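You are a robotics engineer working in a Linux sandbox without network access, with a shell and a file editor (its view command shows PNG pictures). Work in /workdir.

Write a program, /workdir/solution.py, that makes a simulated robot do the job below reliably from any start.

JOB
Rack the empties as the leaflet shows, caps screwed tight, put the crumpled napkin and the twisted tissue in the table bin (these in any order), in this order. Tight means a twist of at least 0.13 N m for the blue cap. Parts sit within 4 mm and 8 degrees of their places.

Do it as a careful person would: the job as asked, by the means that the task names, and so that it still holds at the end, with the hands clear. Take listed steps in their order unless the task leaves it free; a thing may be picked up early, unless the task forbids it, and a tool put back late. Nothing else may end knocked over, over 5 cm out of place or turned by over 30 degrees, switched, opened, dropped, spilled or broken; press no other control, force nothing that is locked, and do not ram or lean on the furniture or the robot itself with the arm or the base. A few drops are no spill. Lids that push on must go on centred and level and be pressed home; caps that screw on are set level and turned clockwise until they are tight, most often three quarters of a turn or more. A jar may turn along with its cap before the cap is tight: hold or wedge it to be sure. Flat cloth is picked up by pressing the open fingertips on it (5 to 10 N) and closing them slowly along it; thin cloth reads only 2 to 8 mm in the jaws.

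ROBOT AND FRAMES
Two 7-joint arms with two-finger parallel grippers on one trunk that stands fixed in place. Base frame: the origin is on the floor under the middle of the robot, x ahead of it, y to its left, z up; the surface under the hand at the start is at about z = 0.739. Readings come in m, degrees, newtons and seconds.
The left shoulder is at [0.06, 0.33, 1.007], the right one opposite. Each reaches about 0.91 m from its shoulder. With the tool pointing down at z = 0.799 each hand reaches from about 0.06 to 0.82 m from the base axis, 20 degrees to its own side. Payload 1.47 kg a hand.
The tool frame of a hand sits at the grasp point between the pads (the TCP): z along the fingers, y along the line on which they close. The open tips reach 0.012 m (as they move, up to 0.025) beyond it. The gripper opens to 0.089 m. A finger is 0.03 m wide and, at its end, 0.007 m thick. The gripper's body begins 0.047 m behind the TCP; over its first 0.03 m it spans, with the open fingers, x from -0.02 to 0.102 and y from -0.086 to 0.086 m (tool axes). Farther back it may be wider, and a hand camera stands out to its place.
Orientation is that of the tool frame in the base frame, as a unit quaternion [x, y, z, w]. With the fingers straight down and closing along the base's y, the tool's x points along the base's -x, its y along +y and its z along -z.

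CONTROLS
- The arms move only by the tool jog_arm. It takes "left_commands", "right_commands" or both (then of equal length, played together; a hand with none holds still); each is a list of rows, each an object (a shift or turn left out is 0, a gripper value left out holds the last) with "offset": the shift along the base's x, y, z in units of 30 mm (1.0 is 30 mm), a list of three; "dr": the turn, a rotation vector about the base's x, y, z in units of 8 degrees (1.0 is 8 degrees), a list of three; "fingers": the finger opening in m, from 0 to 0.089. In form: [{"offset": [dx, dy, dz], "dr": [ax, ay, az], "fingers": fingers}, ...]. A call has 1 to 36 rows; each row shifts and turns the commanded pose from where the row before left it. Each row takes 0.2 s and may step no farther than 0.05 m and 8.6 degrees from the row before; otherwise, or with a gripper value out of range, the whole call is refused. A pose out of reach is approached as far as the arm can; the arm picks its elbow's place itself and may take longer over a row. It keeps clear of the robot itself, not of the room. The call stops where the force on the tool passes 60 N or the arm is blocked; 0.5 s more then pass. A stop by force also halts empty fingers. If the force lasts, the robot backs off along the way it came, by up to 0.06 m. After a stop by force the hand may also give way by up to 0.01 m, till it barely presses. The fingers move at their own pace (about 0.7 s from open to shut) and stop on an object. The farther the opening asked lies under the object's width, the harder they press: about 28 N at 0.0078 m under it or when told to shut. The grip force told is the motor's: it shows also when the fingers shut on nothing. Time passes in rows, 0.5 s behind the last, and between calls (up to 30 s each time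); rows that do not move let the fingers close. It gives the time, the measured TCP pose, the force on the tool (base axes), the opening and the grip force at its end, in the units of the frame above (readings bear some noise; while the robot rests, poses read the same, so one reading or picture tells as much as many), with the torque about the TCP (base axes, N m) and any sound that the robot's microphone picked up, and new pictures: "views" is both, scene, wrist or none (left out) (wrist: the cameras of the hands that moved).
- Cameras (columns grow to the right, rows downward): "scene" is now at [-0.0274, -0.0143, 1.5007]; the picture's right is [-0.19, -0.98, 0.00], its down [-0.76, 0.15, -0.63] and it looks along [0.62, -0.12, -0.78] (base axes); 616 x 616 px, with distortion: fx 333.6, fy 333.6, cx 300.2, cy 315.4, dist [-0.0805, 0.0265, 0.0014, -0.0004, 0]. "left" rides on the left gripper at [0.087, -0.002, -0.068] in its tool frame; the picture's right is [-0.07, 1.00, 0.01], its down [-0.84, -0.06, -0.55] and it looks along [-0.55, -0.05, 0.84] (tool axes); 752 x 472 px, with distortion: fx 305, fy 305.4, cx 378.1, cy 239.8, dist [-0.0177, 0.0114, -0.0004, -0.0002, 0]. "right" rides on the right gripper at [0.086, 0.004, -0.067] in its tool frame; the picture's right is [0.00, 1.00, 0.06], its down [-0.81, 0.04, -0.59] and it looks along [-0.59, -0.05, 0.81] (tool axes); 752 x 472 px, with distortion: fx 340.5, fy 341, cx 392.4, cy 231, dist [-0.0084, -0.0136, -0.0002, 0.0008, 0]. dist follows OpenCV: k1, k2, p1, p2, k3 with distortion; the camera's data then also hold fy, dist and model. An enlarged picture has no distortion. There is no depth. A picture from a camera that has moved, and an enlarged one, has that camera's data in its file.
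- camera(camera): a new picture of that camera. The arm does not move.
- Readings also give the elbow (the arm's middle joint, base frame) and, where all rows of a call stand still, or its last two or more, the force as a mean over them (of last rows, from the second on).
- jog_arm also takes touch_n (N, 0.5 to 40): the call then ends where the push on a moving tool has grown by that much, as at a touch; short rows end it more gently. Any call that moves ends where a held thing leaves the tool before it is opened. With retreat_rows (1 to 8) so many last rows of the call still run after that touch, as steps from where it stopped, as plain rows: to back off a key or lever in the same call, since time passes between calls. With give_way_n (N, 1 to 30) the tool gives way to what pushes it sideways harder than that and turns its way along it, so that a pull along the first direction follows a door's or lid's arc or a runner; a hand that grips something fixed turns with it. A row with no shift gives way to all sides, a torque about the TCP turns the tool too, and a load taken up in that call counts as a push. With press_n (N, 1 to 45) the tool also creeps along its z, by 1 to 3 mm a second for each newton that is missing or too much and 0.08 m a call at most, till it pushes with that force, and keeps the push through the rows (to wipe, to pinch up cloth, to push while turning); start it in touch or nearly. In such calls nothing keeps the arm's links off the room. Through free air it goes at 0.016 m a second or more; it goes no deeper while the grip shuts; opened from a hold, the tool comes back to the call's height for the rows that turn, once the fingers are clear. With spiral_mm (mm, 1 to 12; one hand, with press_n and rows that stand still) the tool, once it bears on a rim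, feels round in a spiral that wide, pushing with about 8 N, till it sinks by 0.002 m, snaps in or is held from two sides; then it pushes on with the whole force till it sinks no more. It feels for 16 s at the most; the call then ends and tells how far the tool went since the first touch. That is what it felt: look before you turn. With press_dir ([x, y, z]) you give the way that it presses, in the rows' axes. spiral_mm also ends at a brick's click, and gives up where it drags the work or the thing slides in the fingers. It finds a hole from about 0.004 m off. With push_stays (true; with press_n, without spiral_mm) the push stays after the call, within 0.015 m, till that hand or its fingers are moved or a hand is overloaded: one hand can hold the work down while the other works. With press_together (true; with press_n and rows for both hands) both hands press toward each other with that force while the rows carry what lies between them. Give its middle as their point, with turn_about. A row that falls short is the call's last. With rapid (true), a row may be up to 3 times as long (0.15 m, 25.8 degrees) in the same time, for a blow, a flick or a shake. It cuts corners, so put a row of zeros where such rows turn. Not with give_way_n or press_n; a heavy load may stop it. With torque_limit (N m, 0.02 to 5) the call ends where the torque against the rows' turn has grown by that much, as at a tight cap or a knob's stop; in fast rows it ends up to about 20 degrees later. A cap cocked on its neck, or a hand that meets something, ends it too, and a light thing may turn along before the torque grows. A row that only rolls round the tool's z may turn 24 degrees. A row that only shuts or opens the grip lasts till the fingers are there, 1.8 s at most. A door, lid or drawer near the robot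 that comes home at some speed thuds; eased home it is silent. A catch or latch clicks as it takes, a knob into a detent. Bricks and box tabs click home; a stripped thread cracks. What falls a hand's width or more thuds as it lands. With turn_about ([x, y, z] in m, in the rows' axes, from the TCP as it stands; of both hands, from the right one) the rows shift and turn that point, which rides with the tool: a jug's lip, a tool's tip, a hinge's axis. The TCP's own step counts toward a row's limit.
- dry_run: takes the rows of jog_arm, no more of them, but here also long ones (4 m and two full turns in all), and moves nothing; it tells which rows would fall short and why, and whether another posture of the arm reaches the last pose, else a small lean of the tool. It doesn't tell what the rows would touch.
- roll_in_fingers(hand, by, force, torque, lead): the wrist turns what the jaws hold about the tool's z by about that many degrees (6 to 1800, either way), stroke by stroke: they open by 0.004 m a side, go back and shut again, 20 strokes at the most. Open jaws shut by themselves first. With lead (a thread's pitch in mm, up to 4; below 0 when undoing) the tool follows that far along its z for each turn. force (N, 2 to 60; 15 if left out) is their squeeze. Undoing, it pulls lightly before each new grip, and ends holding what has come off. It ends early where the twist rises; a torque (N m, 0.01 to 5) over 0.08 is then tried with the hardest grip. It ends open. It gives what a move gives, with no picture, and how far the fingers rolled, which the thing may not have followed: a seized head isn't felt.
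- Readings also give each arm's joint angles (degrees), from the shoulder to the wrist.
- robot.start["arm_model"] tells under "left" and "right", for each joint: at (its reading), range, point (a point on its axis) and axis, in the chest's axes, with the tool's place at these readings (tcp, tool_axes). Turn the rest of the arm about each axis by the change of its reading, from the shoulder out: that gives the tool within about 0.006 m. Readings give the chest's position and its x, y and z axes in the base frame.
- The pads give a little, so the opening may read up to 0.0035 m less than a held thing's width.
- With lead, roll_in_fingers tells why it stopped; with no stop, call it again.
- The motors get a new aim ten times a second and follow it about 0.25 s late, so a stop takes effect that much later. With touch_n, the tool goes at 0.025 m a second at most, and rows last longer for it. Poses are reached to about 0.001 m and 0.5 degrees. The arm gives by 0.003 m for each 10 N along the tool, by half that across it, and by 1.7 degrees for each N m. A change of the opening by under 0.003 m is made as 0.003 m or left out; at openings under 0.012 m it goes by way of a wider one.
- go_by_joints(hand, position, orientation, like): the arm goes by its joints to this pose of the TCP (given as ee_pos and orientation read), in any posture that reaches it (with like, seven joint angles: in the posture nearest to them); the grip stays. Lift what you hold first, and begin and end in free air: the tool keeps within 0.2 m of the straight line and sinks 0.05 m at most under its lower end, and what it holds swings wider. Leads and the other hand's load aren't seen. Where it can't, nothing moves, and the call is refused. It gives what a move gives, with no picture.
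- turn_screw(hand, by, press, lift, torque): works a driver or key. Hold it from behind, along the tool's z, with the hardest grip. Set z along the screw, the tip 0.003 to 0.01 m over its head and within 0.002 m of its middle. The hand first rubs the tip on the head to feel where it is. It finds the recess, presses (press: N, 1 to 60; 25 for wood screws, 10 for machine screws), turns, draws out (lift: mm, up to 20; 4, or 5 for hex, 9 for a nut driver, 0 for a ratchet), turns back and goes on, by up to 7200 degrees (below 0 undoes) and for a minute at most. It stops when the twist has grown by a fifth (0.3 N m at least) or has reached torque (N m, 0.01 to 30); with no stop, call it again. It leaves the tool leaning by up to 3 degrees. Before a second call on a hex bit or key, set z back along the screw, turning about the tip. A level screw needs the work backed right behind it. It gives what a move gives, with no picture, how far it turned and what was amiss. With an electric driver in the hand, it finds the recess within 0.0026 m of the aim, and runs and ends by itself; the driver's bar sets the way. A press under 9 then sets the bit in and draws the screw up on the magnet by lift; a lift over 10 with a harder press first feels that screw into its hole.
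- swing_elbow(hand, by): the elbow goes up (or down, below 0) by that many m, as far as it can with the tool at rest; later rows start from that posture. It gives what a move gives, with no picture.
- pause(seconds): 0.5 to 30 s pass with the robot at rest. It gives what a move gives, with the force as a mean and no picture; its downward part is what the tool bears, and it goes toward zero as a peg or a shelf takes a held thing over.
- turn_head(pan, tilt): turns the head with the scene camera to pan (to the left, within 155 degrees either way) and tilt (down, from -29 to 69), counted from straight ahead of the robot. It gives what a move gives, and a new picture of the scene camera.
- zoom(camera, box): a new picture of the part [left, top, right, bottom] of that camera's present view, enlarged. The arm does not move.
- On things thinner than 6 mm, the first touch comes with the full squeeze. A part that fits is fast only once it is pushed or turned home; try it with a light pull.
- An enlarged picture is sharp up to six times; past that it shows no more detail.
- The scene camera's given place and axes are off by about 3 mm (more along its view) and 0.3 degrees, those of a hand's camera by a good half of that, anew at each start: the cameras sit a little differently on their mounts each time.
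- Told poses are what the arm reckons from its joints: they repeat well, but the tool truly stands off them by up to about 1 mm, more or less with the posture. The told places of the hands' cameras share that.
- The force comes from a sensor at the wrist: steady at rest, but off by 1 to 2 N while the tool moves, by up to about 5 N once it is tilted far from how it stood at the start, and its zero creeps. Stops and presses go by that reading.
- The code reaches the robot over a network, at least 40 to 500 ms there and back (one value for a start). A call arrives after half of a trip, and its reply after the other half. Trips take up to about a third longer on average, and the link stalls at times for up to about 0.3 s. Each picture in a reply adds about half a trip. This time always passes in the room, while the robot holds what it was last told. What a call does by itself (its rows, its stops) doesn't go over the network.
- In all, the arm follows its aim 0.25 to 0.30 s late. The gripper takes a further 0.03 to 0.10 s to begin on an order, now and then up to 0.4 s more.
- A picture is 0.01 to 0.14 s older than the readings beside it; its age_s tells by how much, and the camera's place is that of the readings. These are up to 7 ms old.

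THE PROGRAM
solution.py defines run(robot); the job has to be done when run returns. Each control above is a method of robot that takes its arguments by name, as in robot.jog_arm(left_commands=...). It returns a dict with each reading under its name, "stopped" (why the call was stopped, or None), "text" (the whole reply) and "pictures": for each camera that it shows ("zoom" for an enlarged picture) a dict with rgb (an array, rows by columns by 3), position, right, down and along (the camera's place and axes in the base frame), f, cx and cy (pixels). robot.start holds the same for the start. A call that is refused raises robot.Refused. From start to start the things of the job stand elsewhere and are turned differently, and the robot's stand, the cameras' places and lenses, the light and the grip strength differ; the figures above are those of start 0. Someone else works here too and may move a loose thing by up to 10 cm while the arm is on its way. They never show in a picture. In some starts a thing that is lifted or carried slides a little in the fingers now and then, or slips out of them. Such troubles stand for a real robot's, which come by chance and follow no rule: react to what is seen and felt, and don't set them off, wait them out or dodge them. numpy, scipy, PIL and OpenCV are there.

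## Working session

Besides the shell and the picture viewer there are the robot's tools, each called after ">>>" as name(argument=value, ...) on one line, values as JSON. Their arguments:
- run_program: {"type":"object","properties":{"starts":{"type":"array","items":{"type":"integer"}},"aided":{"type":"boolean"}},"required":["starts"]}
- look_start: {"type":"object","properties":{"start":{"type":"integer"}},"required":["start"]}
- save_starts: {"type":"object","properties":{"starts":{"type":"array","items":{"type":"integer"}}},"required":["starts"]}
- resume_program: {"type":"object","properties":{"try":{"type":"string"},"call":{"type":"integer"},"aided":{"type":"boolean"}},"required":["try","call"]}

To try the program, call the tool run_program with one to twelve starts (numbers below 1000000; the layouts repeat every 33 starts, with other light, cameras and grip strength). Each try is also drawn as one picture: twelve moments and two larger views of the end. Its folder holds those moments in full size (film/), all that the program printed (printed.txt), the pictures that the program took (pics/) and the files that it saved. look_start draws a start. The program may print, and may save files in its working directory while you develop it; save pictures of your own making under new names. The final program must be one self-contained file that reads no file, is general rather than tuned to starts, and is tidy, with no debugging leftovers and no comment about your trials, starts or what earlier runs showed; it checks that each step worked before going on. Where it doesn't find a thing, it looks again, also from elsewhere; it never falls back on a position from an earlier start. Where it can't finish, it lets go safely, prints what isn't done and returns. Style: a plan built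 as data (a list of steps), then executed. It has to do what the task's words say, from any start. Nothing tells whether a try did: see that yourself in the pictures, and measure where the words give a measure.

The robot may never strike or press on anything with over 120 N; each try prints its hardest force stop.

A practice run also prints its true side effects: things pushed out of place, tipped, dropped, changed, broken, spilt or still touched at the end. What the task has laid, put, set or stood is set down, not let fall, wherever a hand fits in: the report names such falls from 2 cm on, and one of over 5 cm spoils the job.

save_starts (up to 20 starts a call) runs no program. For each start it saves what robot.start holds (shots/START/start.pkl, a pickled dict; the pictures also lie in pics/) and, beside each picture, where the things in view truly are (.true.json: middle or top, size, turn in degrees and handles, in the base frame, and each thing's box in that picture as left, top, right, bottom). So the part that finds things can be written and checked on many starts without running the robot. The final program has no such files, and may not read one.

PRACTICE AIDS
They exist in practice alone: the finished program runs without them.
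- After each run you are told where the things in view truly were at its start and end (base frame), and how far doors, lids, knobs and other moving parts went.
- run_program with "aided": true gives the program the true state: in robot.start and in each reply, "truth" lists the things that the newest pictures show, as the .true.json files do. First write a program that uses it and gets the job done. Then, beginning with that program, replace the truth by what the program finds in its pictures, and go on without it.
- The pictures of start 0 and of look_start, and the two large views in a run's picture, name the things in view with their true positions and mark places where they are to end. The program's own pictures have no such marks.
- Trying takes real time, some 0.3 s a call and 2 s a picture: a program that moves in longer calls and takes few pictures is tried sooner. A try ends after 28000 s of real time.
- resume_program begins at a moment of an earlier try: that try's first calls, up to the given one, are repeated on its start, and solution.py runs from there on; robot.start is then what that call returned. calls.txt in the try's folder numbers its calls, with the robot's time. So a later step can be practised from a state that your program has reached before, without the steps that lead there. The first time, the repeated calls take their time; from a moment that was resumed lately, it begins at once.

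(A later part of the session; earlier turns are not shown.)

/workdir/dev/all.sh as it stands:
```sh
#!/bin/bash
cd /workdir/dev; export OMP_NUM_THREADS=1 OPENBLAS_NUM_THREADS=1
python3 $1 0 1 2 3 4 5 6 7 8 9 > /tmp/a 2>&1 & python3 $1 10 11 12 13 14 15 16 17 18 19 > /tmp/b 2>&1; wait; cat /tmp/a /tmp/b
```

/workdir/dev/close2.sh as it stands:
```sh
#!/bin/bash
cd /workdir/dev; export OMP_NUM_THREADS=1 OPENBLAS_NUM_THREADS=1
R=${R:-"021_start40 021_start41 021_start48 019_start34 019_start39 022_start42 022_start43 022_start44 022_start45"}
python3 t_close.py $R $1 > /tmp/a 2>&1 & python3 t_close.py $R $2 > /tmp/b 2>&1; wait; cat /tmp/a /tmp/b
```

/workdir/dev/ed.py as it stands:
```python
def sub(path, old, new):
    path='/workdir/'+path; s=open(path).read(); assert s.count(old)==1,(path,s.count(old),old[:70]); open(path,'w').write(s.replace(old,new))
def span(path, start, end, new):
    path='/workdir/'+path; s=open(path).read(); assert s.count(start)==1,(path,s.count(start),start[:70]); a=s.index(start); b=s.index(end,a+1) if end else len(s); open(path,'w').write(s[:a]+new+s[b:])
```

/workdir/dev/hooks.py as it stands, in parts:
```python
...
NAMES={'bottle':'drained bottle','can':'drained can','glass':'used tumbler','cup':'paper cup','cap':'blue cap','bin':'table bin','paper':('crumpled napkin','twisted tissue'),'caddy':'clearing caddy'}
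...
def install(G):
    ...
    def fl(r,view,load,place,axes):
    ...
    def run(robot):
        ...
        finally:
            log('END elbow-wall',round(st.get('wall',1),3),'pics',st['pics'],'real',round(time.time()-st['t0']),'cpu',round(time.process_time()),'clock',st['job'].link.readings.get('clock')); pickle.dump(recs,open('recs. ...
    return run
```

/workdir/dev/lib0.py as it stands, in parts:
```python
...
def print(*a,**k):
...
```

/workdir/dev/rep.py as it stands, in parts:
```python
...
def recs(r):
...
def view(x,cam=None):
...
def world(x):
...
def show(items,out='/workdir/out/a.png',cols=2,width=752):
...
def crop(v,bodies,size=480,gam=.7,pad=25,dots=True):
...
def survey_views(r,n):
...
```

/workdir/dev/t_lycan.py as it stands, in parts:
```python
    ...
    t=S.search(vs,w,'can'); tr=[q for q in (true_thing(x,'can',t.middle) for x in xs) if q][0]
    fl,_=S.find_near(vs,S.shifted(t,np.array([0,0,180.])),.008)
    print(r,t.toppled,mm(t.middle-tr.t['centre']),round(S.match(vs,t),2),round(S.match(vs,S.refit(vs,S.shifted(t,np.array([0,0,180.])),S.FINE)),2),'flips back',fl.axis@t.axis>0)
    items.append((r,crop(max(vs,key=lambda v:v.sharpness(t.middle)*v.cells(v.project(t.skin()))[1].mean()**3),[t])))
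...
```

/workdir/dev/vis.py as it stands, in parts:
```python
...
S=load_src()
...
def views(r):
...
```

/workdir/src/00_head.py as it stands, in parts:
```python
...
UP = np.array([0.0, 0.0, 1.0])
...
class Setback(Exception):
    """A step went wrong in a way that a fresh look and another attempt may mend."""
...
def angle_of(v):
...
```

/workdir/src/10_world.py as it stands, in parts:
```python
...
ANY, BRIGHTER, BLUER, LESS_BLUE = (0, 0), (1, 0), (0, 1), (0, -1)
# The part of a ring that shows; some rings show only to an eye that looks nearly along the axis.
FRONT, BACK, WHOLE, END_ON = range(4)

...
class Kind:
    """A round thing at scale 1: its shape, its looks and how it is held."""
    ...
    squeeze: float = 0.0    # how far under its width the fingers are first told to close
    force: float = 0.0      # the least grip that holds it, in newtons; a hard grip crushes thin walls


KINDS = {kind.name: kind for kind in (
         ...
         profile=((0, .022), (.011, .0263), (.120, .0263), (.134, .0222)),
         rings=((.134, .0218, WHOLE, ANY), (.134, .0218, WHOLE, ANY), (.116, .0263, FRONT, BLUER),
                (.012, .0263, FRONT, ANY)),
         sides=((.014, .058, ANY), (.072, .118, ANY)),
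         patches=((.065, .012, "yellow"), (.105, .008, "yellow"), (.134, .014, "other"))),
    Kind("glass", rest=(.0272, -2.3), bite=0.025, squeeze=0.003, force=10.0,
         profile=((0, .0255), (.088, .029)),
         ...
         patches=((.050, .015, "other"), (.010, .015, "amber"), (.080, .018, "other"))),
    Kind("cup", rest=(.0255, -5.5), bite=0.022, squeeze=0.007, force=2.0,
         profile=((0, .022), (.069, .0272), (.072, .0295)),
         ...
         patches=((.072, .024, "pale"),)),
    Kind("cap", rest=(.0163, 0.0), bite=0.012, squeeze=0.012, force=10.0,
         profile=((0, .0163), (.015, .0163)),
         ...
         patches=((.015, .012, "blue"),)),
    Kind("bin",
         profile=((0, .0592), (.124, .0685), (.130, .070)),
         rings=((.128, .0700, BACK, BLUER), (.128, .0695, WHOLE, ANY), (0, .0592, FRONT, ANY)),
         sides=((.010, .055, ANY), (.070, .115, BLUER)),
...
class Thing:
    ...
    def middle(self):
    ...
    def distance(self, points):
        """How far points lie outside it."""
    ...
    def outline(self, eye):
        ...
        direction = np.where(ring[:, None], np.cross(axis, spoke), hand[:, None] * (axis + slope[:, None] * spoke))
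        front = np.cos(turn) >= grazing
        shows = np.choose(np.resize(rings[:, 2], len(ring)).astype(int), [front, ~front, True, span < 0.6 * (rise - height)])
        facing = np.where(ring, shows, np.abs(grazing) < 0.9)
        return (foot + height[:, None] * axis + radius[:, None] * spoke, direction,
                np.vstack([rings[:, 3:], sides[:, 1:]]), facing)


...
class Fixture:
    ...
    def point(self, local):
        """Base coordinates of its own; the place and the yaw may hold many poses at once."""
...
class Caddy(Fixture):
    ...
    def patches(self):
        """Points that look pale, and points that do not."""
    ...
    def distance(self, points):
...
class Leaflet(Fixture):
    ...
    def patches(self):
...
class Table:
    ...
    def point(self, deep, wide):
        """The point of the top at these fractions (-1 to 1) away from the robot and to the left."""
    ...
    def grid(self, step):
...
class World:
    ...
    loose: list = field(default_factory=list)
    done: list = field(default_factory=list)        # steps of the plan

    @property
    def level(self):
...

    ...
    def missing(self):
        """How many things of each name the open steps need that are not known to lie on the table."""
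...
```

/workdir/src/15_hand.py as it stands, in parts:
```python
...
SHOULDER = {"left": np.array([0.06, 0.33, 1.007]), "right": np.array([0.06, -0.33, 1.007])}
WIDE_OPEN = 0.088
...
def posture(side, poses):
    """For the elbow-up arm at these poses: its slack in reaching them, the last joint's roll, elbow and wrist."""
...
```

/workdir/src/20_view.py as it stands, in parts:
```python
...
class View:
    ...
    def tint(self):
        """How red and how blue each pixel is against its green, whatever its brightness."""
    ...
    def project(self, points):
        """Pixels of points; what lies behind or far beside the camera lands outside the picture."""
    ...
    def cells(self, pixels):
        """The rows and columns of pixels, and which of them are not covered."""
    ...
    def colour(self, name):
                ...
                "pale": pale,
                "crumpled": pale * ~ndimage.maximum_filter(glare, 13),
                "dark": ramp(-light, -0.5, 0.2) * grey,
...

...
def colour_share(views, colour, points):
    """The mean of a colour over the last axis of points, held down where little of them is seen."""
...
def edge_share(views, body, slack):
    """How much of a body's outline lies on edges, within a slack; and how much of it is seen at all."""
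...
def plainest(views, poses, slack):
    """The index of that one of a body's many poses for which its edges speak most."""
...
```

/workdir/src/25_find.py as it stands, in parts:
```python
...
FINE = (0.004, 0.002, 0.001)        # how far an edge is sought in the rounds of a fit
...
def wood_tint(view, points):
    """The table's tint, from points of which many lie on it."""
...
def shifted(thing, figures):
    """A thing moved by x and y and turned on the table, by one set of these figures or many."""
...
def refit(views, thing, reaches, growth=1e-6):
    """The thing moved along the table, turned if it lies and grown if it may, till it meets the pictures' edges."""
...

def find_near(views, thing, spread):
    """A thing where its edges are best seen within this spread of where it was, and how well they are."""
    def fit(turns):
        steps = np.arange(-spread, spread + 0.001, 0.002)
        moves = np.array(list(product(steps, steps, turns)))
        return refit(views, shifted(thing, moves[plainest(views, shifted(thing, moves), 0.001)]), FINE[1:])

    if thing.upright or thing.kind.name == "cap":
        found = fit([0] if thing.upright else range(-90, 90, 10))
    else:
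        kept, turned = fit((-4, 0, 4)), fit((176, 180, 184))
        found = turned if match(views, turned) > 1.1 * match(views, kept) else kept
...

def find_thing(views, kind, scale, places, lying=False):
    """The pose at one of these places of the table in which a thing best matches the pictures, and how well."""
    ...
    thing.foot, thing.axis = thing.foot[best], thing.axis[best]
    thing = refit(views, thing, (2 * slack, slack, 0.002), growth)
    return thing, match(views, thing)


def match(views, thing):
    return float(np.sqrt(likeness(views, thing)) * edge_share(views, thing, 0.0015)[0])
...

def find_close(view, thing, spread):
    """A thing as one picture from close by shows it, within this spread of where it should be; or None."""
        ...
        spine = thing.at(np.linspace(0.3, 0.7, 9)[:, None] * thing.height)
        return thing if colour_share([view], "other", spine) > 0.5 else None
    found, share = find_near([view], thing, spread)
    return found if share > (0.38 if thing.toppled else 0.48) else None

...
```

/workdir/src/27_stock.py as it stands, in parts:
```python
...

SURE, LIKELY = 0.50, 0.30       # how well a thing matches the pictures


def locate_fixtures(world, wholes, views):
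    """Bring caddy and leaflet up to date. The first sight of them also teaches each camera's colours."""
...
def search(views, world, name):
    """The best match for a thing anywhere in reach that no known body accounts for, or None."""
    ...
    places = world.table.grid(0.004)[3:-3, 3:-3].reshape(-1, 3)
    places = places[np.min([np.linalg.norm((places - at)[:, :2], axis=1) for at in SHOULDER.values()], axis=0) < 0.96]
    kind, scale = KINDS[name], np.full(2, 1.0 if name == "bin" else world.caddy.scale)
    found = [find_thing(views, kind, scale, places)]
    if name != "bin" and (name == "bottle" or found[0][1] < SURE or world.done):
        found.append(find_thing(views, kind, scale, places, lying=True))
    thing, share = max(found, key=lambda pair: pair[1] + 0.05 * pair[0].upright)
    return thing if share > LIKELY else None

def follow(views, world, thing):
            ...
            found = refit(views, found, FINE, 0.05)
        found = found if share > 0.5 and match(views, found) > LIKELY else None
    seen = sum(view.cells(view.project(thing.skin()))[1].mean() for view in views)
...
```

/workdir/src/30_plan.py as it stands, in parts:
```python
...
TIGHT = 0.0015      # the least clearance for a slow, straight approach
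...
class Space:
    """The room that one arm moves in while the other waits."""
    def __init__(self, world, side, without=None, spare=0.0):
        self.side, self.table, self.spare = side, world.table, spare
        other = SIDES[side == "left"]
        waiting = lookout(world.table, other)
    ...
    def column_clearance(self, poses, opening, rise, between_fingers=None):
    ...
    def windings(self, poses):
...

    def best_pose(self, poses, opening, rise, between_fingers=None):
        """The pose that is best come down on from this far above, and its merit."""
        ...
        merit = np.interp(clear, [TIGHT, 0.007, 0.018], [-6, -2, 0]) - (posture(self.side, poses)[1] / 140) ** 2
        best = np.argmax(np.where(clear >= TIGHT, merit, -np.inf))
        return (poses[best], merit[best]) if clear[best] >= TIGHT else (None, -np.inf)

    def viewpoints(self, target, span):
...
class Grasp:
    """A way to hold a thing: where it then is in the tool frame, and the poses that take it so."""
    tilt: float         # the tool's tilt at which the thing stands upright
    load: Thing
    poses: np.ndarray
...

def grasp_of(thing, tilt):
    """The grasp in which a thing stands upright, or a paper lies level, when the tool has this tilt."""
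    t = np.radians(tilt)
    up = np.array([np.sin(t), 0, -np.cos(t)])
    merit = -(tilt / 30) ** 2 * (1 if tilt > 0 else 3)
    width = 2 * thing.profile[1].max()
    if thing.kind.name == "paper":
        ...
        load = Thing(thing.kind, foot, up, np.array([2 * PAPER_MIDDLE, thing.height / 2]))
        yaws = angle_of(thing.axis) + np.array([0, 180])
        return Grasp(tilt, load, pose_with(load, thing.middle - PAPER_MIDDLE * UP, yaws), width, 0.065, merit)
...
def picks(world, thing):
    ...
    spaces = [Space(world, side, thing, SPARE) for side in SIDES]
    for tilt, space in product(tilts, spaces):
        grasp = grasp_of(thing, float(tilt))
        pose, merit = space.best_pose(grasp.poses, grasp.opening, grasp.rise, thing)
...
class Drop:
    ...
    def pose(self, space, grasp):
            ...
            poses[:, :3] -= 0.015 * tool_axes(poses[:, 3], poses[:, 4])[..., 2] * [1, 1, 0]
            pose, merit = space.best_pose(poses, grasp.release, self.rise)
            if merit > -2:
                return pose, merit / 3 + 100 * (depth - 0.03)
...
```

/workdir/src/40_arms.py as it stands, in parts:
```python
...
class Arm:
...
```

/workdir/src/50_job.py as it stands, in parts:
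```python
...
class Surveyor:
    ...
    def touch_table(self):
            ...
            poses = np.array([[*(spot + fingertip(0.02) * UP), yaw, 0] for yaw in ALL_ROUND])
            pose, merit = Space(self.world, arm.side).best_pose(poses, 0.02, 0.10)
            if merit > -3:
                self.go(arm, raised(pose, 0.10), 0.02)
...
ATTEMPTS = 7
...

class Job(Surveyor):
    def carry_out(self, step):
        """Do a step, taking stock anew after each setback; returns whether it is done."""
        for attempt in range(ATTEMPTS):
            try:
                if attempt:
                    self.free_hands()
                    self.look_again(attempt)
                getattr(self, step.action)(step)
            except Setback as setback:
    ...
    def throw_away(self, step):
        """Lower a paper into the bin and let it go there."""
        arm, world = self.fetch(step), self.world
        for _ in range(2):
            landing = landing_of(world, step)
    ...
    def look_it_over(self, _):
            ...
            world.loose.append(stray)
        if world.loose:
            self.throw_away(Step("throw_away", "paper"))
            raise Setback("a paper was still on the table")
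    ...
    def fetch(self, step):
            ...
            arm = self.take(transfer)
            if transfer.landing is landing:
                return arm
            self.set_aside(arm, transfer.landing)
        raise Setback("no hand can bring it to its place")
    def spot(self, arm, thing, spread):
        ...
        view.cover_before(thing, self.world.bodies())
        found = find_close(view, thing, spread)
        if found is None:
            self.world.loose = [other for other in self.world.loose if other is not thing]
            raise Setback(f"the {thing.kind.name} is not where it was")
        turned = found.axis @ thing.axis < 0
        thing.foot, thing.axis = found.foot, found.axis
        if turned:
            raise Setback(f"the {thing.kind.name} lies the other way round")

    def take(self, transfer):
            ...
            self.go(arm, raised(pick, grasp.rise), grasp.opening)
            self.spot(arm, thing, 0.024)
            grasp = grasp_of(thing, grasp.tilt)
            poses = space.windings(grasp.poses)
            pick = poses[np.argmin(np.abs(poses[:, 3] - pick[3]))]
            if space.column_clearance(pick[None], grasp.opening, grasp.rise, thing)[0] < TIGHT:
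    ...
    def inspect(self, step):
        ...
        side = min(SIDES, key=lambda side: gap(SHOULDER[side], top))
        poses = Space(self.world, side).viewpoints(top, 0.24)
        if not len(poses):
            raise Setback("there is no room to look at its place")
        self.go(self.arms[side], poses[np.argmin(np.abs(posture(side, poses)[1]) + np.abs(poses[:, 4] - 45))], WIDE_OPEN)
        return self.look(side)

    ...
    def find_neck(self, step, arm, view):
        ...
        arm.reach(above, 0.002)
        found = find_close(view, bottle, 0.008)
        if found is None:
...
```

View /workdir/out/a.png

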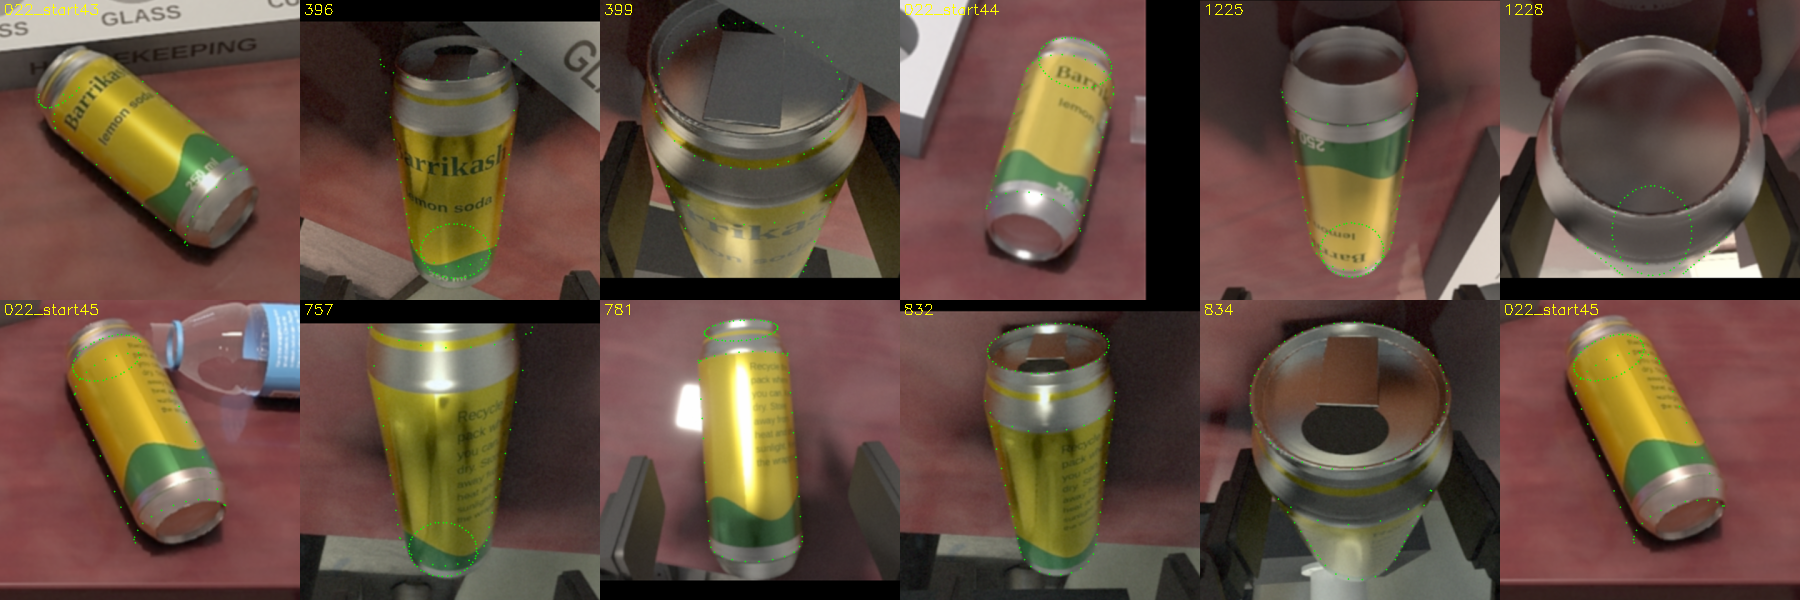

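```bash
cd /workdir/dev && python3 - <<'E'
from ed import *
W='src/10_world.py'
sub(W,'''# The part of a ring that shows; some rings show only to an eye that looks nearly along the axis.
FRONT, BACK, WHOLE, END_ON = range(4)''','''# The part of a ring that shows. A rim shows whole from its own end, an end-on ring only from near the axis.
FRONT, BACK, WHOLE, RIM, END_ON = range(5)''')
sub(W,'''         rings=((.134, .0218, WHOLE, ANY), (.134, .0218, WHOLE, ANY), (.116, .0263, FRONT, BLUER),
                (.012, .0263, FRONT, ANY)),''','''         rings=((.134, .0218, RIM, ANY), (.134, .0218, RIM, ANY), (.116, .0263, FRONT, BLUER),
                (.116, .0263, FRONT, BLUER), (.012, .0263, RIM, ANY)),''')
sub(W,'''        front = np.cos(turn) >= grazing
        shows = np.choose(np.resize(rings[:, 2], len(ring)).astype(int), [front, ~front, True, span < 0.6 * (rise - height)])
        facing = np.where(ring, shows, np.abs(grazing) < 0.9)
''','''        front, beyond = np.cos(turn) >= grazing, (rise - height) * np.sign(height - self.height / 2)
        shows = front, ~front, True, front | (beyond > 0), span < 0.6 * beyond
        facing = np.where(ring, np.choose(np.resize(rings[:, 2], len(ring)).astype(int), shows), np.abs(grazing) < 0.9)
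''')
sub(W,'''         rings=((.128, .0700, BACK, BLUER), (.128, .0695, WHOLE, ANY), (0, .0592, FRONT, ANY)),''','''         rings=((.128, .0712, BACK, BLUER), (.128, .0708, WHOLE, ANY), (.129, .0672, WHOLE, ANY),
                (0, .0592, FRONT, ANY)),''')
span('src/25_find.py','def find_near(','def find_thing','''def find_near(views, thing, spread):
    """A thing where its edges are best seen within this spread of where it was, and how well they are."""
    steps = np.arange(-spread, spread + 0.001, 0.002)
    turns = range(-90, 90, 10) if thing.kind.name == "cap" else (-4, 0, 4)
    moves = np.array(list(product(steps, steps, turns if thing.toppled else [0])))
    best = moves[plainest(views, shifted(thing, moves), 0.001)]
    thing = refit(views, shifted(thing, best), FINE[1:])
    return thing, edge_share(views, thing, 0.0005)[0]


''')
sub('src/25_find.py','''    thing = refit(views, thing, (2 * slack, slack, 0.002), growth)
''','''    thing = refit(views, thing, (2 * slack, slack, 0.002), growth)
    if lying:
        ways_round = [find_near(views, shifted(thing, np.array([0.0, 0.0, turn])), 0.02)[0] for turn in (0, 180)]
        thing = max(thing, *ways_round, key=partial(match, views))
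''')
sub('src/50_job.py','''        turned = found.axis @ thing.axis < 0
        thing.foot, thing.axis = found.foot, found.axis
        if turned:
            raise Setback(f"the {thing.kind.name} lies the other way round")
''','''        thing.foot, thing.axis = found.foot, found.axis
''')
sub('dev/t_lycan.py',"    fl,_=S.find_near(vs,S.shifted(t,np.array([0,0,180.])),.008)\n","")
sub('dev/t_lycan.py',",'flips back',fl.axis@t.axis>0","")
E
cd .. && dev/build && cd dev && time python3 t_lycan.py; cat t_things.py; ./close2.sh bin can
```

```text
2070 solution.py
022_start43 True [-0.4 -0.1 -0.1] 0.66 0.46
    396 0.77 [0.1 -1.2 -0.1] True
    399 0.66 [-3.1 -4.9 -0.1] True
022_start44 True [-0.3 0.6 -0.4] 0.74 0.52
    1225 0.78 [1.8 0.0 -0.4] True
    1228 0.56 [-2.7 2.0 -0.4] True
022_start45 True [-2.2 0.3 0.4] 0.62 0.39
    757 0.52 [-9.4 -1.1 0.4] True
    781 0.77 [-0.7 -0.3 0.4] True
    832 0.83 [-0.5 -0.4 0.4] True
    834 0.78 [-0.8 -0.8 0.4] True
022_start45 True [-2.2 0.4 0.4] 0.61 0.39
from vis import *
from hooks import NAMES
from dataclasses import replace
for L in (map(int,sys.argv[1:]) if sys.argv[1:] else data.surveys()):
    r=data.load(L); t0=time.time(); C,V=views(r)
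    w=S.World(S.find_table(V[0],0.739)); full=[V[0],V[4],V[6]]; use=V[1:]
    S.locate_fixtures(w,full,use); S.take_stock(w,use); out=f'{L:2d}'; t1=time.time()-t0
    for th in [w.bin]+w.loose:
        name=th.kind.name
        e,x=min([(np.hypot(*(th.middle[:2]-x['centre'][:2])),x) for x in r['T'] if x['name'] in NAMES[name]] or [(9,0)],key=lambda p:p[0])
        f=S.follow(use,w,th); out+="" if f else "LOST"; f=f or th
        out+=f'|{name[:3]} {S.match(use,f)*100 if name!="paper" else 0:2.0f} {e*1000:.0f}'
        if th.toppled: g=S.refit(use,S.shifted(f,np.array([0,0,180.])),S.FINE); out+=f' L{S.wrap(S.angle_of(th.axis)-x["yaw"]):.0f} flip {S.match(use,g)*100:.0f}'
    for v in V: v.cover(w.bodies())
    G=w.table.grid(0.004)[3:-3,3:-3].reshape(-1,3); G=G[np.minimum(*[np.linalg.norm((G-sh)[:,:2],axis=1) for sh in S.SHOULDER.values()])<0.96]
    out+=' ('+' '.join(f'{S.find_thing(use,S.KINDS[n],np.full(2,w.caddy.scale),G,ly)[1]*100:.0f}' for n,ly in(('glass',0),('glass',1),('cap',0),('can',0),('cup',0),('cup',1),('bottle',0),('bottle',1)))+')'
    p=S.search(use,w,'paper')
    print(out,p and p.middle,dict(w.missing()) or '',round(t1),flush=True)
    cv2.imwrite(f'/workdir/out/t{L}.png',np.vstack([np.hstack([draw(v,w.bodies()+[p]*bool(p)) for v in V[1:4]]),np.pad(np.hstack([draw(V[i],w.bodies()+[p]*bool(p)) for i in (5,7)]),((0,0),(0,616*3-752*2),(0,0)))]))
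bin    spot  n= 35 mean [ 0.9 -0.3 -0.1  0. ] sd [1.  0.6 0.9 0. ] worst 2.3 022_44:1432 q 0.54 022_42:907 med 0.67 neg 0.33
can    load  n= 36 mean [ -0.5   0.2  -0.8 -24.1] sd [ 1.9  0.7  2.1 60.8] worst 6.0 022_44:1274 q 0.50 022_44:1272 med 0.77 neg 0.00
can    lying n=  8 mean [-2.8  0.8  0.1  0. ] sd [10.1  0.6  0.3  0. ] worst 20.3 022_45:781 q 0.47 022_44:1228 med 0.70 neg 0.57
can    sits  n=  8 mean [  0.2  -0.   -0.  -22.5] sd [ 0.7  0.9  0.7 59.5] worst 2.4 022_44:1281 q 0.56 022_44:1281 med 0.76 neg 0.36
can    spot  n= 40 mean [ 0.4  0.1 -0.1  0. ] sd [0.8 1.5 0.2 0. ] worst 3.7 019_34:444 q 0.41 019_34:444 med 0.80 neg 0.41
real	0m25.924s
user	0m25.563s
sys	0m1.167s
```

```bash
cd /workdir/dev && time ./all.sh t_things.py
```

```text
 0|bin 86 4|cup 87 5|can 59 1|bot 66 2|bot 69 2 L-96 flip 31|pap  0 8|pap  0 1|cap 99 2|cap 97 2|gla 81 3|gla 79 4 (16 15 9 8 10 17 8 9) None  31
 1|bin 76 2|cup 68 3|can 72 1|bot 71 2 L-97 flip 31|bot 64 2|pap  0 7|pap  0 2|cap 105 2|cap 53 1|gla 86 2|gla 80 2 (0 19 0 3 29 27 0 0) None  32
 2|bin 71 1|cup 98 1|can 78 2|bot 76 1 L-97 flip 34|bot 56 2|pap  0 4|pap  0 2|cap 98 1|cap 79 1|gla 52 2|gla 43 1 (16 25 0 12 17 19 0 0) None  34
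 3|bin 78 2|cup 92 1|can 47 2|bot 69 1 L-96 flip 31|bot 51 1|pap  0 3|pap  0 5|cap 104 1|cap 99 2|gla 78 1|gla 70 0 (24 24 18 0 9 29 6 4) None  32
 4|bin 93 3|cup 95 3|can 60 2|bot 63 3|bot 66 2 L-96 flip 28|pap  0 2|pap  0 27|cap 104 3|cap 101 2|gla 76 4|gla 66 3 (23 34 2 7 21 29 0 0) [0.6467 0.1892 0.7531]  29
 5|bin 92 0|cup 91 1|can 53 4|bot 62 5|bot 62 3 L-96 flip 25|pap  0 7|pap  0 2|cap 106 1|cap 104 1|gla 78 3|gla 76 0 (15 17 0 0 19 19 1 2) None  28
 6|bin 79 2|cup 82 2|can 79 1|bot 66 1 L-96 flip 28|bot 62 1|pap  0 7|pap  0 2|cap 101 2|cap 99 1|gla 73 1|gla 66 2 (10 12 0 4 13 15 1 2) None  28
 7|bin 90 4|cup 85 4|can 38 1|bot 58 1 L-96 flip 24|bot 53 2|pap  0 7|pap  0 2|cap 105 2|cap 103 2|gla 65 2|gla 63 3 (22 21 1 1 17 18 1 1) None  34
 8|bin 92 3|cup 82 2|can 43 1|bot 64 2|bot 65 1 L-96 flip 28|pap  0 7|pap  0 1|cap 96 2|cap 89 1|gla 61 2|gla 74 3 (15 16 2 3 12 24 2 2) None  32
 9|bin 82 2|cup 98 2|can 59 1|bot 60 1 L-96 flip 26|bot 35 1|pap  0 3|pap  0 2|cap 101 1|cap 95 1|gla 71 2|gla 63 1 (13 11 0 8 24 18 1 1) None  29
10|bin 73 4|cup 103 1|can 61 1|bot 65 2 L-97 flip 32|bot 54 1|pap  0 6|pap  0 1|cap 104 2|cap 99 1|gla 82 2|gla 73 4 (13 22 6 0 21 24 8 7) None  32
11|bin 88 7|cup 97 4|can 72 7|bot 69 6 L-96 flip 29|bot 37 3|pap  0 3|pap  0 27|cap 106 6|cap 105 6|gla 77 7|gla 75 8 (23 33 5 10 22 35 5 3) None  32
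12|bin 84 0|cup 92 1|can 48 3|bot 70 2 L-96 flip 31|bot 54 3|pap  0 6|pap  0 1|cap 94 1|cap 72 0|gla 72 3|gla 66 1 (14 12 2 5 18 17 2 2) None  33
13|bin 91 1|cup 89 2|can 75 1|bot 70 0|bot 72 1 L-96 flip 34|pap  0 8|pap  0 2|cap 100 1|cap 99 2|gla 88 1|gla 79 3 (13 13 4 2 18 22 6 3) None  29
14|bin 97 2|cup 88 1|can 66 1|bot 70 1 L-97 flip 36|bot 46 0|pap  0 8|pap  0 1|cap 104 1|cap 99 1|gla 63 2|gla 68 1 (16 18 4 0 24 16 5 4) None  29
15|bin 72 2|cup 87 1|can 61 2|bot 74 1 L-96 flip 30|bot 60 2|pap  0 5|pap  0 1|cap 104 2|cap 104 1|gla 65 1|gla 60 2 (12 15 2 5 18 25 2 2) None  28
16|bin 87 1|cup 78 2|can 46 1|bot 68 2 L-97 flip 31|bot 52 1|pap  0 7|pap  0 2|cap 103 1|cap 87 2|gla 68 2|gla 66 2 (12 20 2 6 24 22 4 3) None  33
17|bin 84 4|cup 94 2|can 67 3|bot 73 1 L-97 flip 31|bot 66 2|pap  0 11|pap  0 2|cap 105 3|cap 97 2|gla 75 4|gla 70 3 (11 14 8 7 22 20 5 2) None  28
18|bin 87 9000|cup 94 2|can 83 3|bot 65 1|bot 66 1 L-96 flip 31|pap  0 5|pap  0 2|cap 104 0|cap 80 1|gla 79 1|gla 80 1 (10 11 0 0 11 9 1 1) None  28
19|bin 78 2|cup 79 3|can 39 2|bot 68 2|bot 69 3 L-96 flip 33|pap  0 6|pap  0 1|cap 105 3|cap 104 1|gla 76 5|gla 54 1 (15 14 7 0 10 14 4 4) None  33
real	9m3.358s
user	17m14.657s
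sys	0m32.258s
```

```bash
cd /workdir/dev && python3 - <<'E'
from rep import *
vs,w,xs=survey_views('022_start43',557)
p=w.loose[0]; print(p.middle,S.angle_of(p.axis),p.scale,w.bin.foot,w.bin.scale)
for t in (0,8,16,24,32,40,48,56,-10,-20,-30):
    g=S.grasp_of(p,float(t)); o=f'{t} {g.opening:.3f}'
    for s in S.SIDES:
        sp=S.Space(w,s,p,S.SPARE); P=sp.windings(g.poses); o+=f' {s} {P[:,3].round()} {sp.column_clearance(P,g.opening,g.rise,p).round(4)} sl {S.posture(s,P)[0].round(3)}'
    print(o)
R=recs('022_start43'); items=[('survey',crop(vs[3],[p,w.bin]))]
x=R[603]; items.append(('hover',crop(view(x),[world(x).loose[0],w.bin])))
show(items,cols=2,width=480)
E
```

```text
[0.4848 0.1783 0.7643] -119.71487000780549 [0.0599 0.0171] [0.5896 0.1641 0.7493] [0.9684 1.0425]
0 0.060 left [  60. -120.] [-0.005 -0.005] sl [0.059 0.056] right [ 240.   60. -120.] [-1.    -0.005 -1.   ] sl [-0.034  0.045 -0.014]
8 0.060 left [  60. -120.] [-0.0049 -0.005 ] sl [0.045 0.042] right [ 240.   60. -120.] [-1.     -0.0049 -1.    ] sl [-0.033  0.058 -0.015]
16 0.060 left [  60. -120.] [-0.005 -0.005] sl [0.03  0.031] right [ 240.   60. -120.] [-1.    -0.005 -1.   ] sl [-0.033  0.038 -0.032]
24 0.060 left [  60. -120.] [-0.0047 -0.005 ] sl [0.019 0.023] right [ 240.   60. -120.] [-1. -1. -1.] sl [-0.071 -0.001 -0.071]
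32 0.060 left [  60. -120.] [-0.005 -0.005] sl [0.009 0.016] right [ 240.   60. -120.] [-1. -1. -1.] sl [-0.109 -0.043 -0.109]
40 0.060 left [  60. -120.] [-0.0044 -0.005 ] sl [0.002 0.012] right [ 240.   60. -120.] [-1. -1. -1.] sl [-0.145 -0.095 -0.145]
48 0.060 left [  60. -120.] [-1.    -0.005] sl [-0.003  0.008] right [ 240.   60. -120.] [-1. -1. -1.] sl [-0.179 -0.082 -0.179]
56 0.060 left [  60. -120.] [-1.    -0.005] sl [-0.008  0.006] right [ 240.   60. -120.] [-1. -1. -1.] sl [-0.211 -0.092 -0.211]
-10 0.060 left [  60. -120.] [-0.0049 -0.0049] sl [0.043 0.041] right [ 240.   60. -120.] [-1. -1. -1.] sl [-0.037 -0.003 -0.011]
-20 0.060 left [  60. -120.] [-0.005  -0.0049] sl [0.032 0.024] right [ 240.   60. -120.] [-1. -1. -1.] sl [-0.044 -0.052 -0.004]
-30 0.060 left [  60. -120.] [-0.005 -0.005] sl [0.024 0.012] right [ 240.   60. -120.] [-1. -1. -1.] sl [-0.105 -0.099 -0.011]
```

View /workdir/out/a.png

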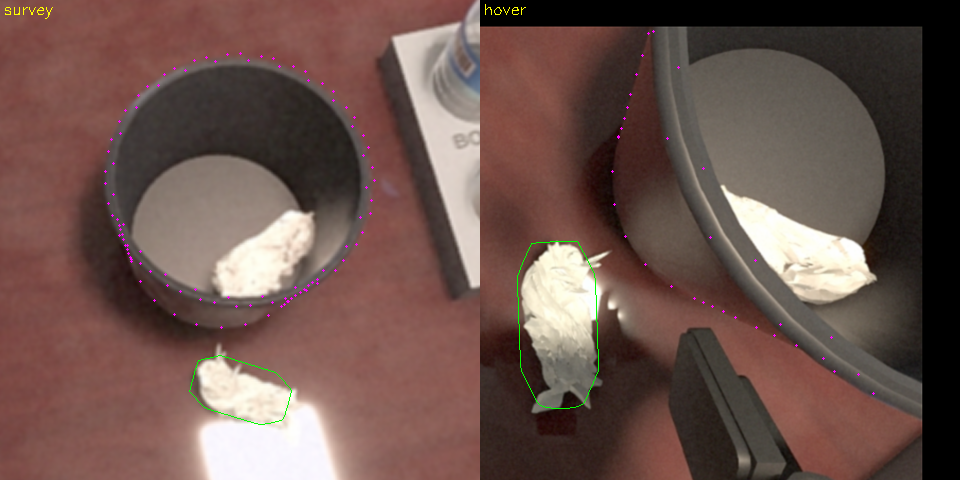

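```bash
cd /workdir/dev && python3 - <<'E'
import cv2,numpy as np
o=[]
for L in (4,11):
    im=cv2.imread(f'/workdir/out/t{L}.png'); a=im[60:532,:616]; b=im[616:,:752]; o.append(np.hstack([a,b]))
cv2.imwrite('/workdir/out/a.png',np.vstack(o))
E
```

```text
(no output)
```

View /workdir/out/a.png

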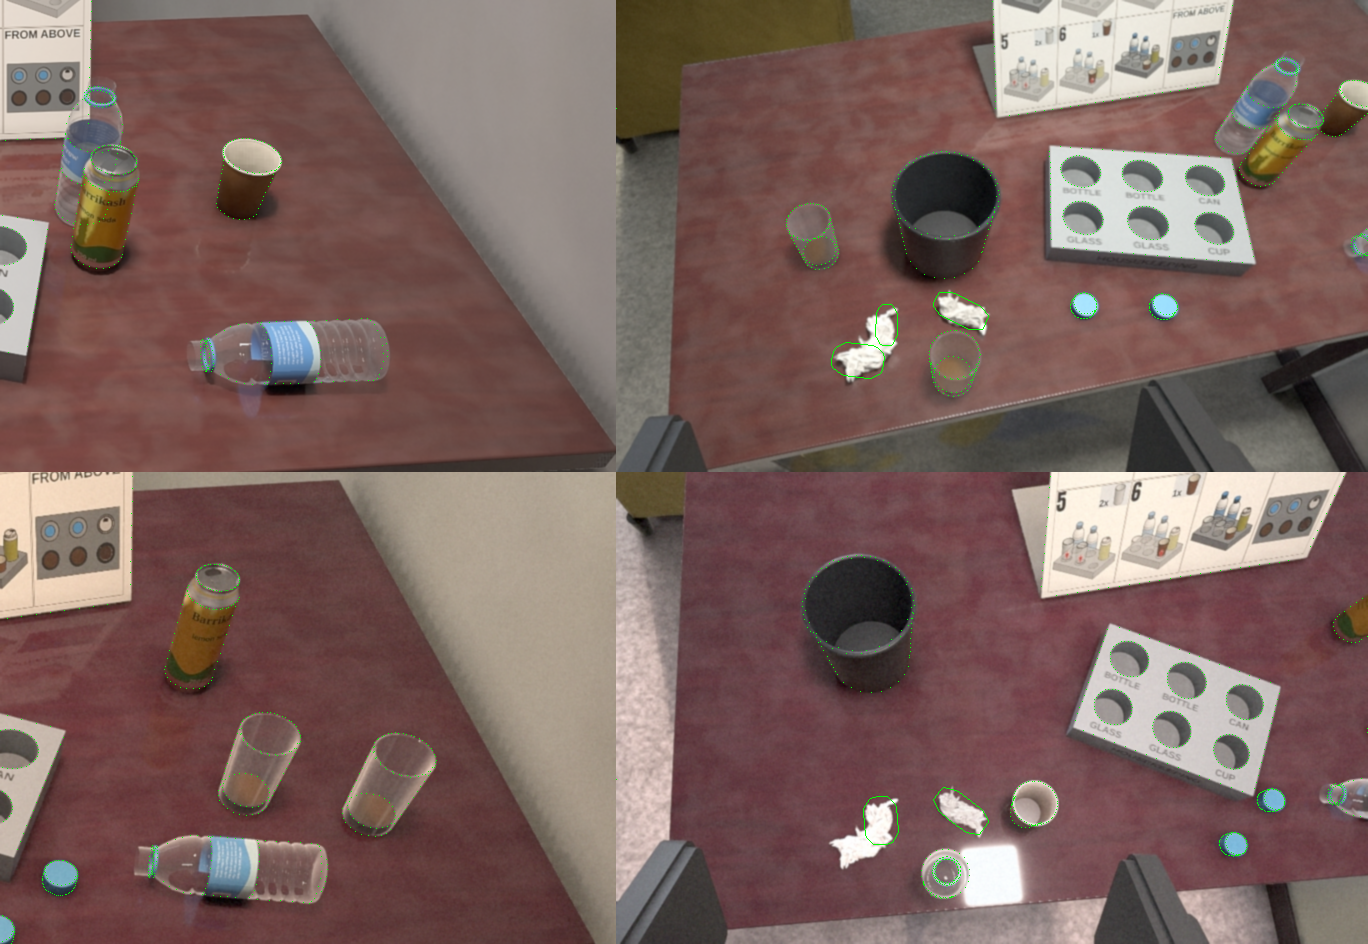

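```bash
cd /workdir/dev && python3 - <<'E'
from ed import *
W='src/10_world.py'; P='src/30_plan.py'; J='src/50_job.py'; K='src/27_stock.py'
sub('src/20_view.py','"crumpled": pale * ~ndimage.maximum_filter(glare, 13),','"crumpled": pale * (1 - 0.42 * ndimage.maximum_filter(glare, 13)),')
sub(W,'''    force: float = 0.0      # the least grip that holds it, in newtons; a hard grip crushes thin walls
''','''    force: float = 0.0      # the least grip that holds it, in newtons; a hard grip crushes thin walls
    likely: float = 0.2     # how well it has to match the pictures to count as seen
''')
sub(W,'bite=0.025, squeeze=0.003, force=10.0,','bite=0.025, squeeze=0.003, force=10.0, likely=0.33,')
sub(W,'bite=0.022, squeeze=0.007, force=2.0,','bite=0.022, squeeze=0.007, force=2.0, likely=0.4,')
sub(W,'bite=0.012, squeeze=0.012, force=10.0,','bite=0.012, squeeze=0.012, force=10.0, likely=0.3,')
sub(W,'''    Kind("bin",
''','''    Kind("bin", likely=0.35,
''')
sub(W,'''    done: list = field(default_factory=list)        # steps of the plan
''','''    done: list = field(default_factory=list)        # steps of the plan
    setbacks: int = 0                               # in the present step
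''')
sub(K,'''SURE, LIKELY = 0.50, 0.30       # how well a thing matches the pictures


''','')
sub(K,'found[0][1] < SURE','found[0][1] < 0.5')
sub(K,'share > LIKELY','share > kind.likely')
sub(K,'match(views, found) > LIKELY','match(views, found) > thing.kind.likely')
sub(K,'''    places = places[np.min([np.linalg.norm((places - at)[:, :2], axis=1) for at in SHOULDER.values()], axis=0) < 0.96]
''','''    reach = np.min([np.linalg.norm((places - shoulder)[:, :2], axis=1) for shoulder in SHOULDER.values()], axis=0)
    places = places[(reach < 0.96) & (world.caddy.distance(places) > 0)]
''')
sub(K,'pair[1] + 0.05 * pair[0].upright','pair[1] + 0.08 * pair[0].upright')
# variety
sub(P,'''        self.side, self.table, self.spare = side, world.table, spare
''','''        self.side, self.table, self.setbacks, self.spare = side, world.table, world.setbacks, spare
''')
sub(P,'''    def best_pose(self''','''    def novelty(self, poses):
        """A liking for some yaws and tilts that shifts with each setback, so that no attempt repeats the last."""
        phases = np.radians(poses[:, 3:] * [1, 6] + self.setbacks * np.array([137, 100]))
        return 0.25 * min(self.setbacks, 4) * np.cos(phases).sum(1)

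    def best_pose(self''')
sub(P,'''        best = np.argmax(np.where(clear >= TIGHT, merit, -np.inf))
        return (poses[best], merit[best]) if clear[best] >= TIGHT else (None, -np.inf)
''','''        merit = np.where(clear >= least, merit + self.novelty(poses), -np.inf)
        return poses[np.argmax(merit)] if clear.max() >= least else None, merit.max()
''')
sub(P,'def best_pose(self, poses, opening, rise, between_fingers=None):','def best_pose(self, poses, opening, rise, between_fingers=None, least=TIGHT):')
sub(P,'''            pose, merit = space.best_pose(poses, grasp.release, self.rise)
            if merit > -2:''','''            pose, merit = space.best_pose(poses, grasp.release, self.rise, least=0.008)
            if pose is not None:''')
sub(J,'''            pose, merit = Space(self.world, arm.side).best_pose(poses, 0.02, 0.10)
            if merit > -3:''','''            pose, _ = Space(self.world, arm.side).best_pose(poses, 0.02, 0.10, least=0.012)
            if pose is not None:''')
# skewed paper grasps
sub(P,'''    tilt: float         # the tool's tilt at which the thing stands upright
''','''    tilt: float         # the tool's tilt at which the thing stands upright
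''')
sub(P,'''def grasp_of(thing, tilt):
    """The grasp in which a thing stands upright, or a paper lies level, when the tool has this tilt."""''','''def grasp_of(thing, tilt, skew=0.0):
    """The grasp in which a thing stands upright when the tool has this tilt. A paper may be taken askew."""''')
sub(P,'''    merit = -(tilt / 30) ** 2 * (1 if tilt > 0 else 3)
''','''    merit = -(tilt / 30) ** 2 * (1 if tilt > 0 else 3) - (skew / 18) ** 2
''')
sub(P,'np.array([0, 180])','np.unique([-skew, skew, 180 - skew, 180 + skew])')
sub(P,'''    for tilt, space in product(tilts, spaces):
        grasp = grasp_of(thing, float(tilt))''','''    for skew, tilt, space in product((0, 12, 24, 36) if thing.kind.name == "paper" else [0], tilts, spaces):
        grasp = grasp_of(thing, float(tilt), skew)''')
sub(J,'''            self.spot(arm, thing, 0.024)
            grasp = grasp_of''','''            self.spot(arm, thing, 0.024)
            if paper:
                break
            grasp = grasp_of''')
# retries
sub(J,'''        for attempt in range(ATTEMPTS):
            try:
                if attempt:
                    self.free_hands()
                    self.look_again(attempt)''','''        for attempt in range(ATTEMPTS):
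            self.world.setbacks = attempt
            try:
                if attempt:
                    self.free_hands()
                    self.look_again(attempt)''')
sub(J,'''        found = find_close(view, thing, spread)
''','''        found = find_close(view, thing, spread, 0.04 * min(self.world.setbacks, 3))
''')
sub(J,'found = find_close(view, bottle, 0.008)','found = find_close(view, bottle, 0.006, 0.15)')
sub('src/25_find.py','def find_close(view, thing, spread):','def find_close(view, thing, spread, lenience=0.0):')
sub('src/25_find.py','colour_share([view], "other", spine) > 0.5','colour_share([view], "other", spine) + 3 * lenience > 0.5')
sub('src/25_find.py','if share > (0.38 if thing.toppled else 0.48)','if share + lenience > (0.35 if thing.toppled else 0.48)')
sub(J,'''        poses = Space(self.world, side).viewpoints(top, 0.24)
        if not len(poses):
            raise Setback("there is no room to look at its place")
        self.go(self.arms[side], poses[np.argmin(np.abs(posture(side, poses)[1]) + np.abs(poses[:, 4] - 45))], WIDE_OPEN)
''','''        space = Space(self.world, side)
        poses = space.viewpoints(top, 0.24)
        if not len(poses):
            raise Setback("there is no room to look at its place")
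        strain = np.abs(posture(side, poses)[1]) + np.abs(poses[:, 4] - 60)
        self.go(self.arms[side], poses[np.argmax(space.novelty(poses) - strain / 100)], WIDE_OPEN)
''')
sub(J,'''        arm, world = self.fetch(step), self.world
        for _ in range(2):''','''        if self.world.missing()["paper"] and self.world.setbacks > 1 and self.fetched is step:
            print("The paper has left the hand, and is no longer on the table")
            return
        arm, world = self.fetch(step), self.world
        for _ in range(2):''')
sub(J,'''class Job(Surveyor):
''','''class Job(Surveyor):
    fetched = None      # the last step whose thing has been in a hand

''')
sub(J,'''            if transfer.landing is landing:
                return arm''','''            if transfer.landing is landing:
                self.fetched = step
                return arm''')
sub(J,'''        if world.loose:
            self.throw_away''','''        if any(thing.kind.name == "paper" for thing in world.loose):
            self.throw_away''')
E
cat > t_paper.py <<'E'
from rep import *
from t_plan import world as W
items=[]
def test(tag,use,w,T):
    w.loose=[t for t in w.loose if t.kind.name not in('paper','cap','glass')]; o=tag
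    for _ in range(3):
        p=S.search(use,w,'paper')
        if not p: o+=' -'; break
        e,x=min([(np.hypot(*(p.middle[:2]-x['centre'][:2])),x) for x in T if x['name'] in NAMES['paper'] and 'centre' in x],key=lambda p:p[0]); o+=f' {x["name"][:2]} {e*1000:.0f} {p.scale[0]*1000:.0f}x{p.scale[1]*2000:.0f}'; w.loose.append(p)
    print(o,end=' | ')
for L in range(20):
    r=data.load(L); C,V=views(r); w=W(L); full=[V[0],V[4],V[6]]
    for v in full:
        v.camera.wood=S.wood_tint(v,w.table.grid(.02)); v.camera.white=np.median(v.tint[v.cells(v.project(w.caddy.point(w.caddy.patches()[0])))[0]],axis=0)
    test(f'{L}',V[1:],w,r['T'])
for r in sys.argv[1:]:
    n=[k for k,x in recs(r).items() if ('survey',) in [t[:1] for t in x.get('tags',[])]][1]
    vs,w,xs=survey_views(r,n); test(r,vs,w,[t for x in xs for t in x['truth'] or []])
E
cd .. && dev/build && cd dev && python3 t_paper.py 019_start3{4,5,6,7,8,9} 021_start4{0,1,8} 022_start4{2,3,4,5}
```

```text
2086 solution.py
0 cr 9 101x44 tw 2 70x34 - | 1 cr 7 105x44 tw 2 68x36 tw 65 37x28 | 2 cr 4 106x44 tw 1 69x34 - | 3 cr 3 107x44 tw 2 70x38 - | 4 cr 9 105x44 tw 3 74x35 - | 5 cr 6 105x44 tw 2 75x34 - | 6 cr 7 103x44 tw 1 72x34 - | 7 cr 8 100x44 tw 2 76x35 - | 8 cr 7 108x44 tw 1 75x35 - | 9 cr 6 105x44 tw 3 77x36 - | 10 cr 6 99x44 tw 3 74x36 - | 11 cr 10 111x44 tw 4 77x36 tw 792 54x28 | 12 cr 6 99x44 tw 1 74x34 - | 13 cr 9 105x44 tw 5 75x36 - | 14 cr 6 95x44 tw 1 73x36 - | 15 cr 6 96x44 tw 1 75x36 - | 16 cr 7 103x44 tw 3 65x34 - | 17 cr 12 103x44 tw 2 73x35 tw 208 47x28 | 18 cr 4 107x44 tw 2 78x35 - | 19 cr 6 109x44 tw 0 74x35 - | 019_start34 cr 6 107x44 tw 2 75x36 tw 65 46x28 | 019_start35 cr 5 107x44 tw 5 82x36 - | 019_start36 cr 6 107x44 tw 1 70x37 - | 019_start37 cr 9 107x44 tw 2 75x37 - | 019_start38 cr 7 105x44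 tw 2 73x36 - | 019_start39 cr 7 103x44 tw 1 75x36 - | 021_start40 cr 3 103x44 tw 2 74x36 - | 021_start41 cr 6 103x44 tw 2 73x36 - | 021_start48 cr 5 98x44 tw 0 73x36 - | 022_start42 cr 5 105x44 tw 3 76x35 - | 022_start43 cr 5 105x44 tw 1 73x39 - | 022_start44 cr 6 109x44 tw 3 76x36 - | 022_start45 cr 8 104x44 tw 1 75x35 - | 
```

```bash
cd /workdir
python3 - <<'E'
import sys; sys.path.insert(0,'/workdir/dev')
from ed import *
sub('dev/hooks.py',"'clock',st['job'].link.readings.get('clock'))","'clock',st['job'].link.readings.get('clock'),'MB',__import__('resource').getrusage(0).ru_maxrss//1024)")
sub('dev/sum',"        elif w[1]=='mouth'","        elif w[1]=='near' and float(w[3][2:])<.56 and not(w[2]=='bottle' and 'tilt 9' in l): o.append(f'q{w[0]}{w[2]}{w[3][3:]}')\n        elif w[1]=='mouth'")
sub('dev/sum',"float(w[-1][:-1])<24","0.4<float(w[-1][:-1])<15")
E
dev/build; du -sh runs; df -h /workdir | tail -1
```

```text
2086 solution.py
1.9G	runs
/dev/vda        252G  3.6G   78G   5% /
```

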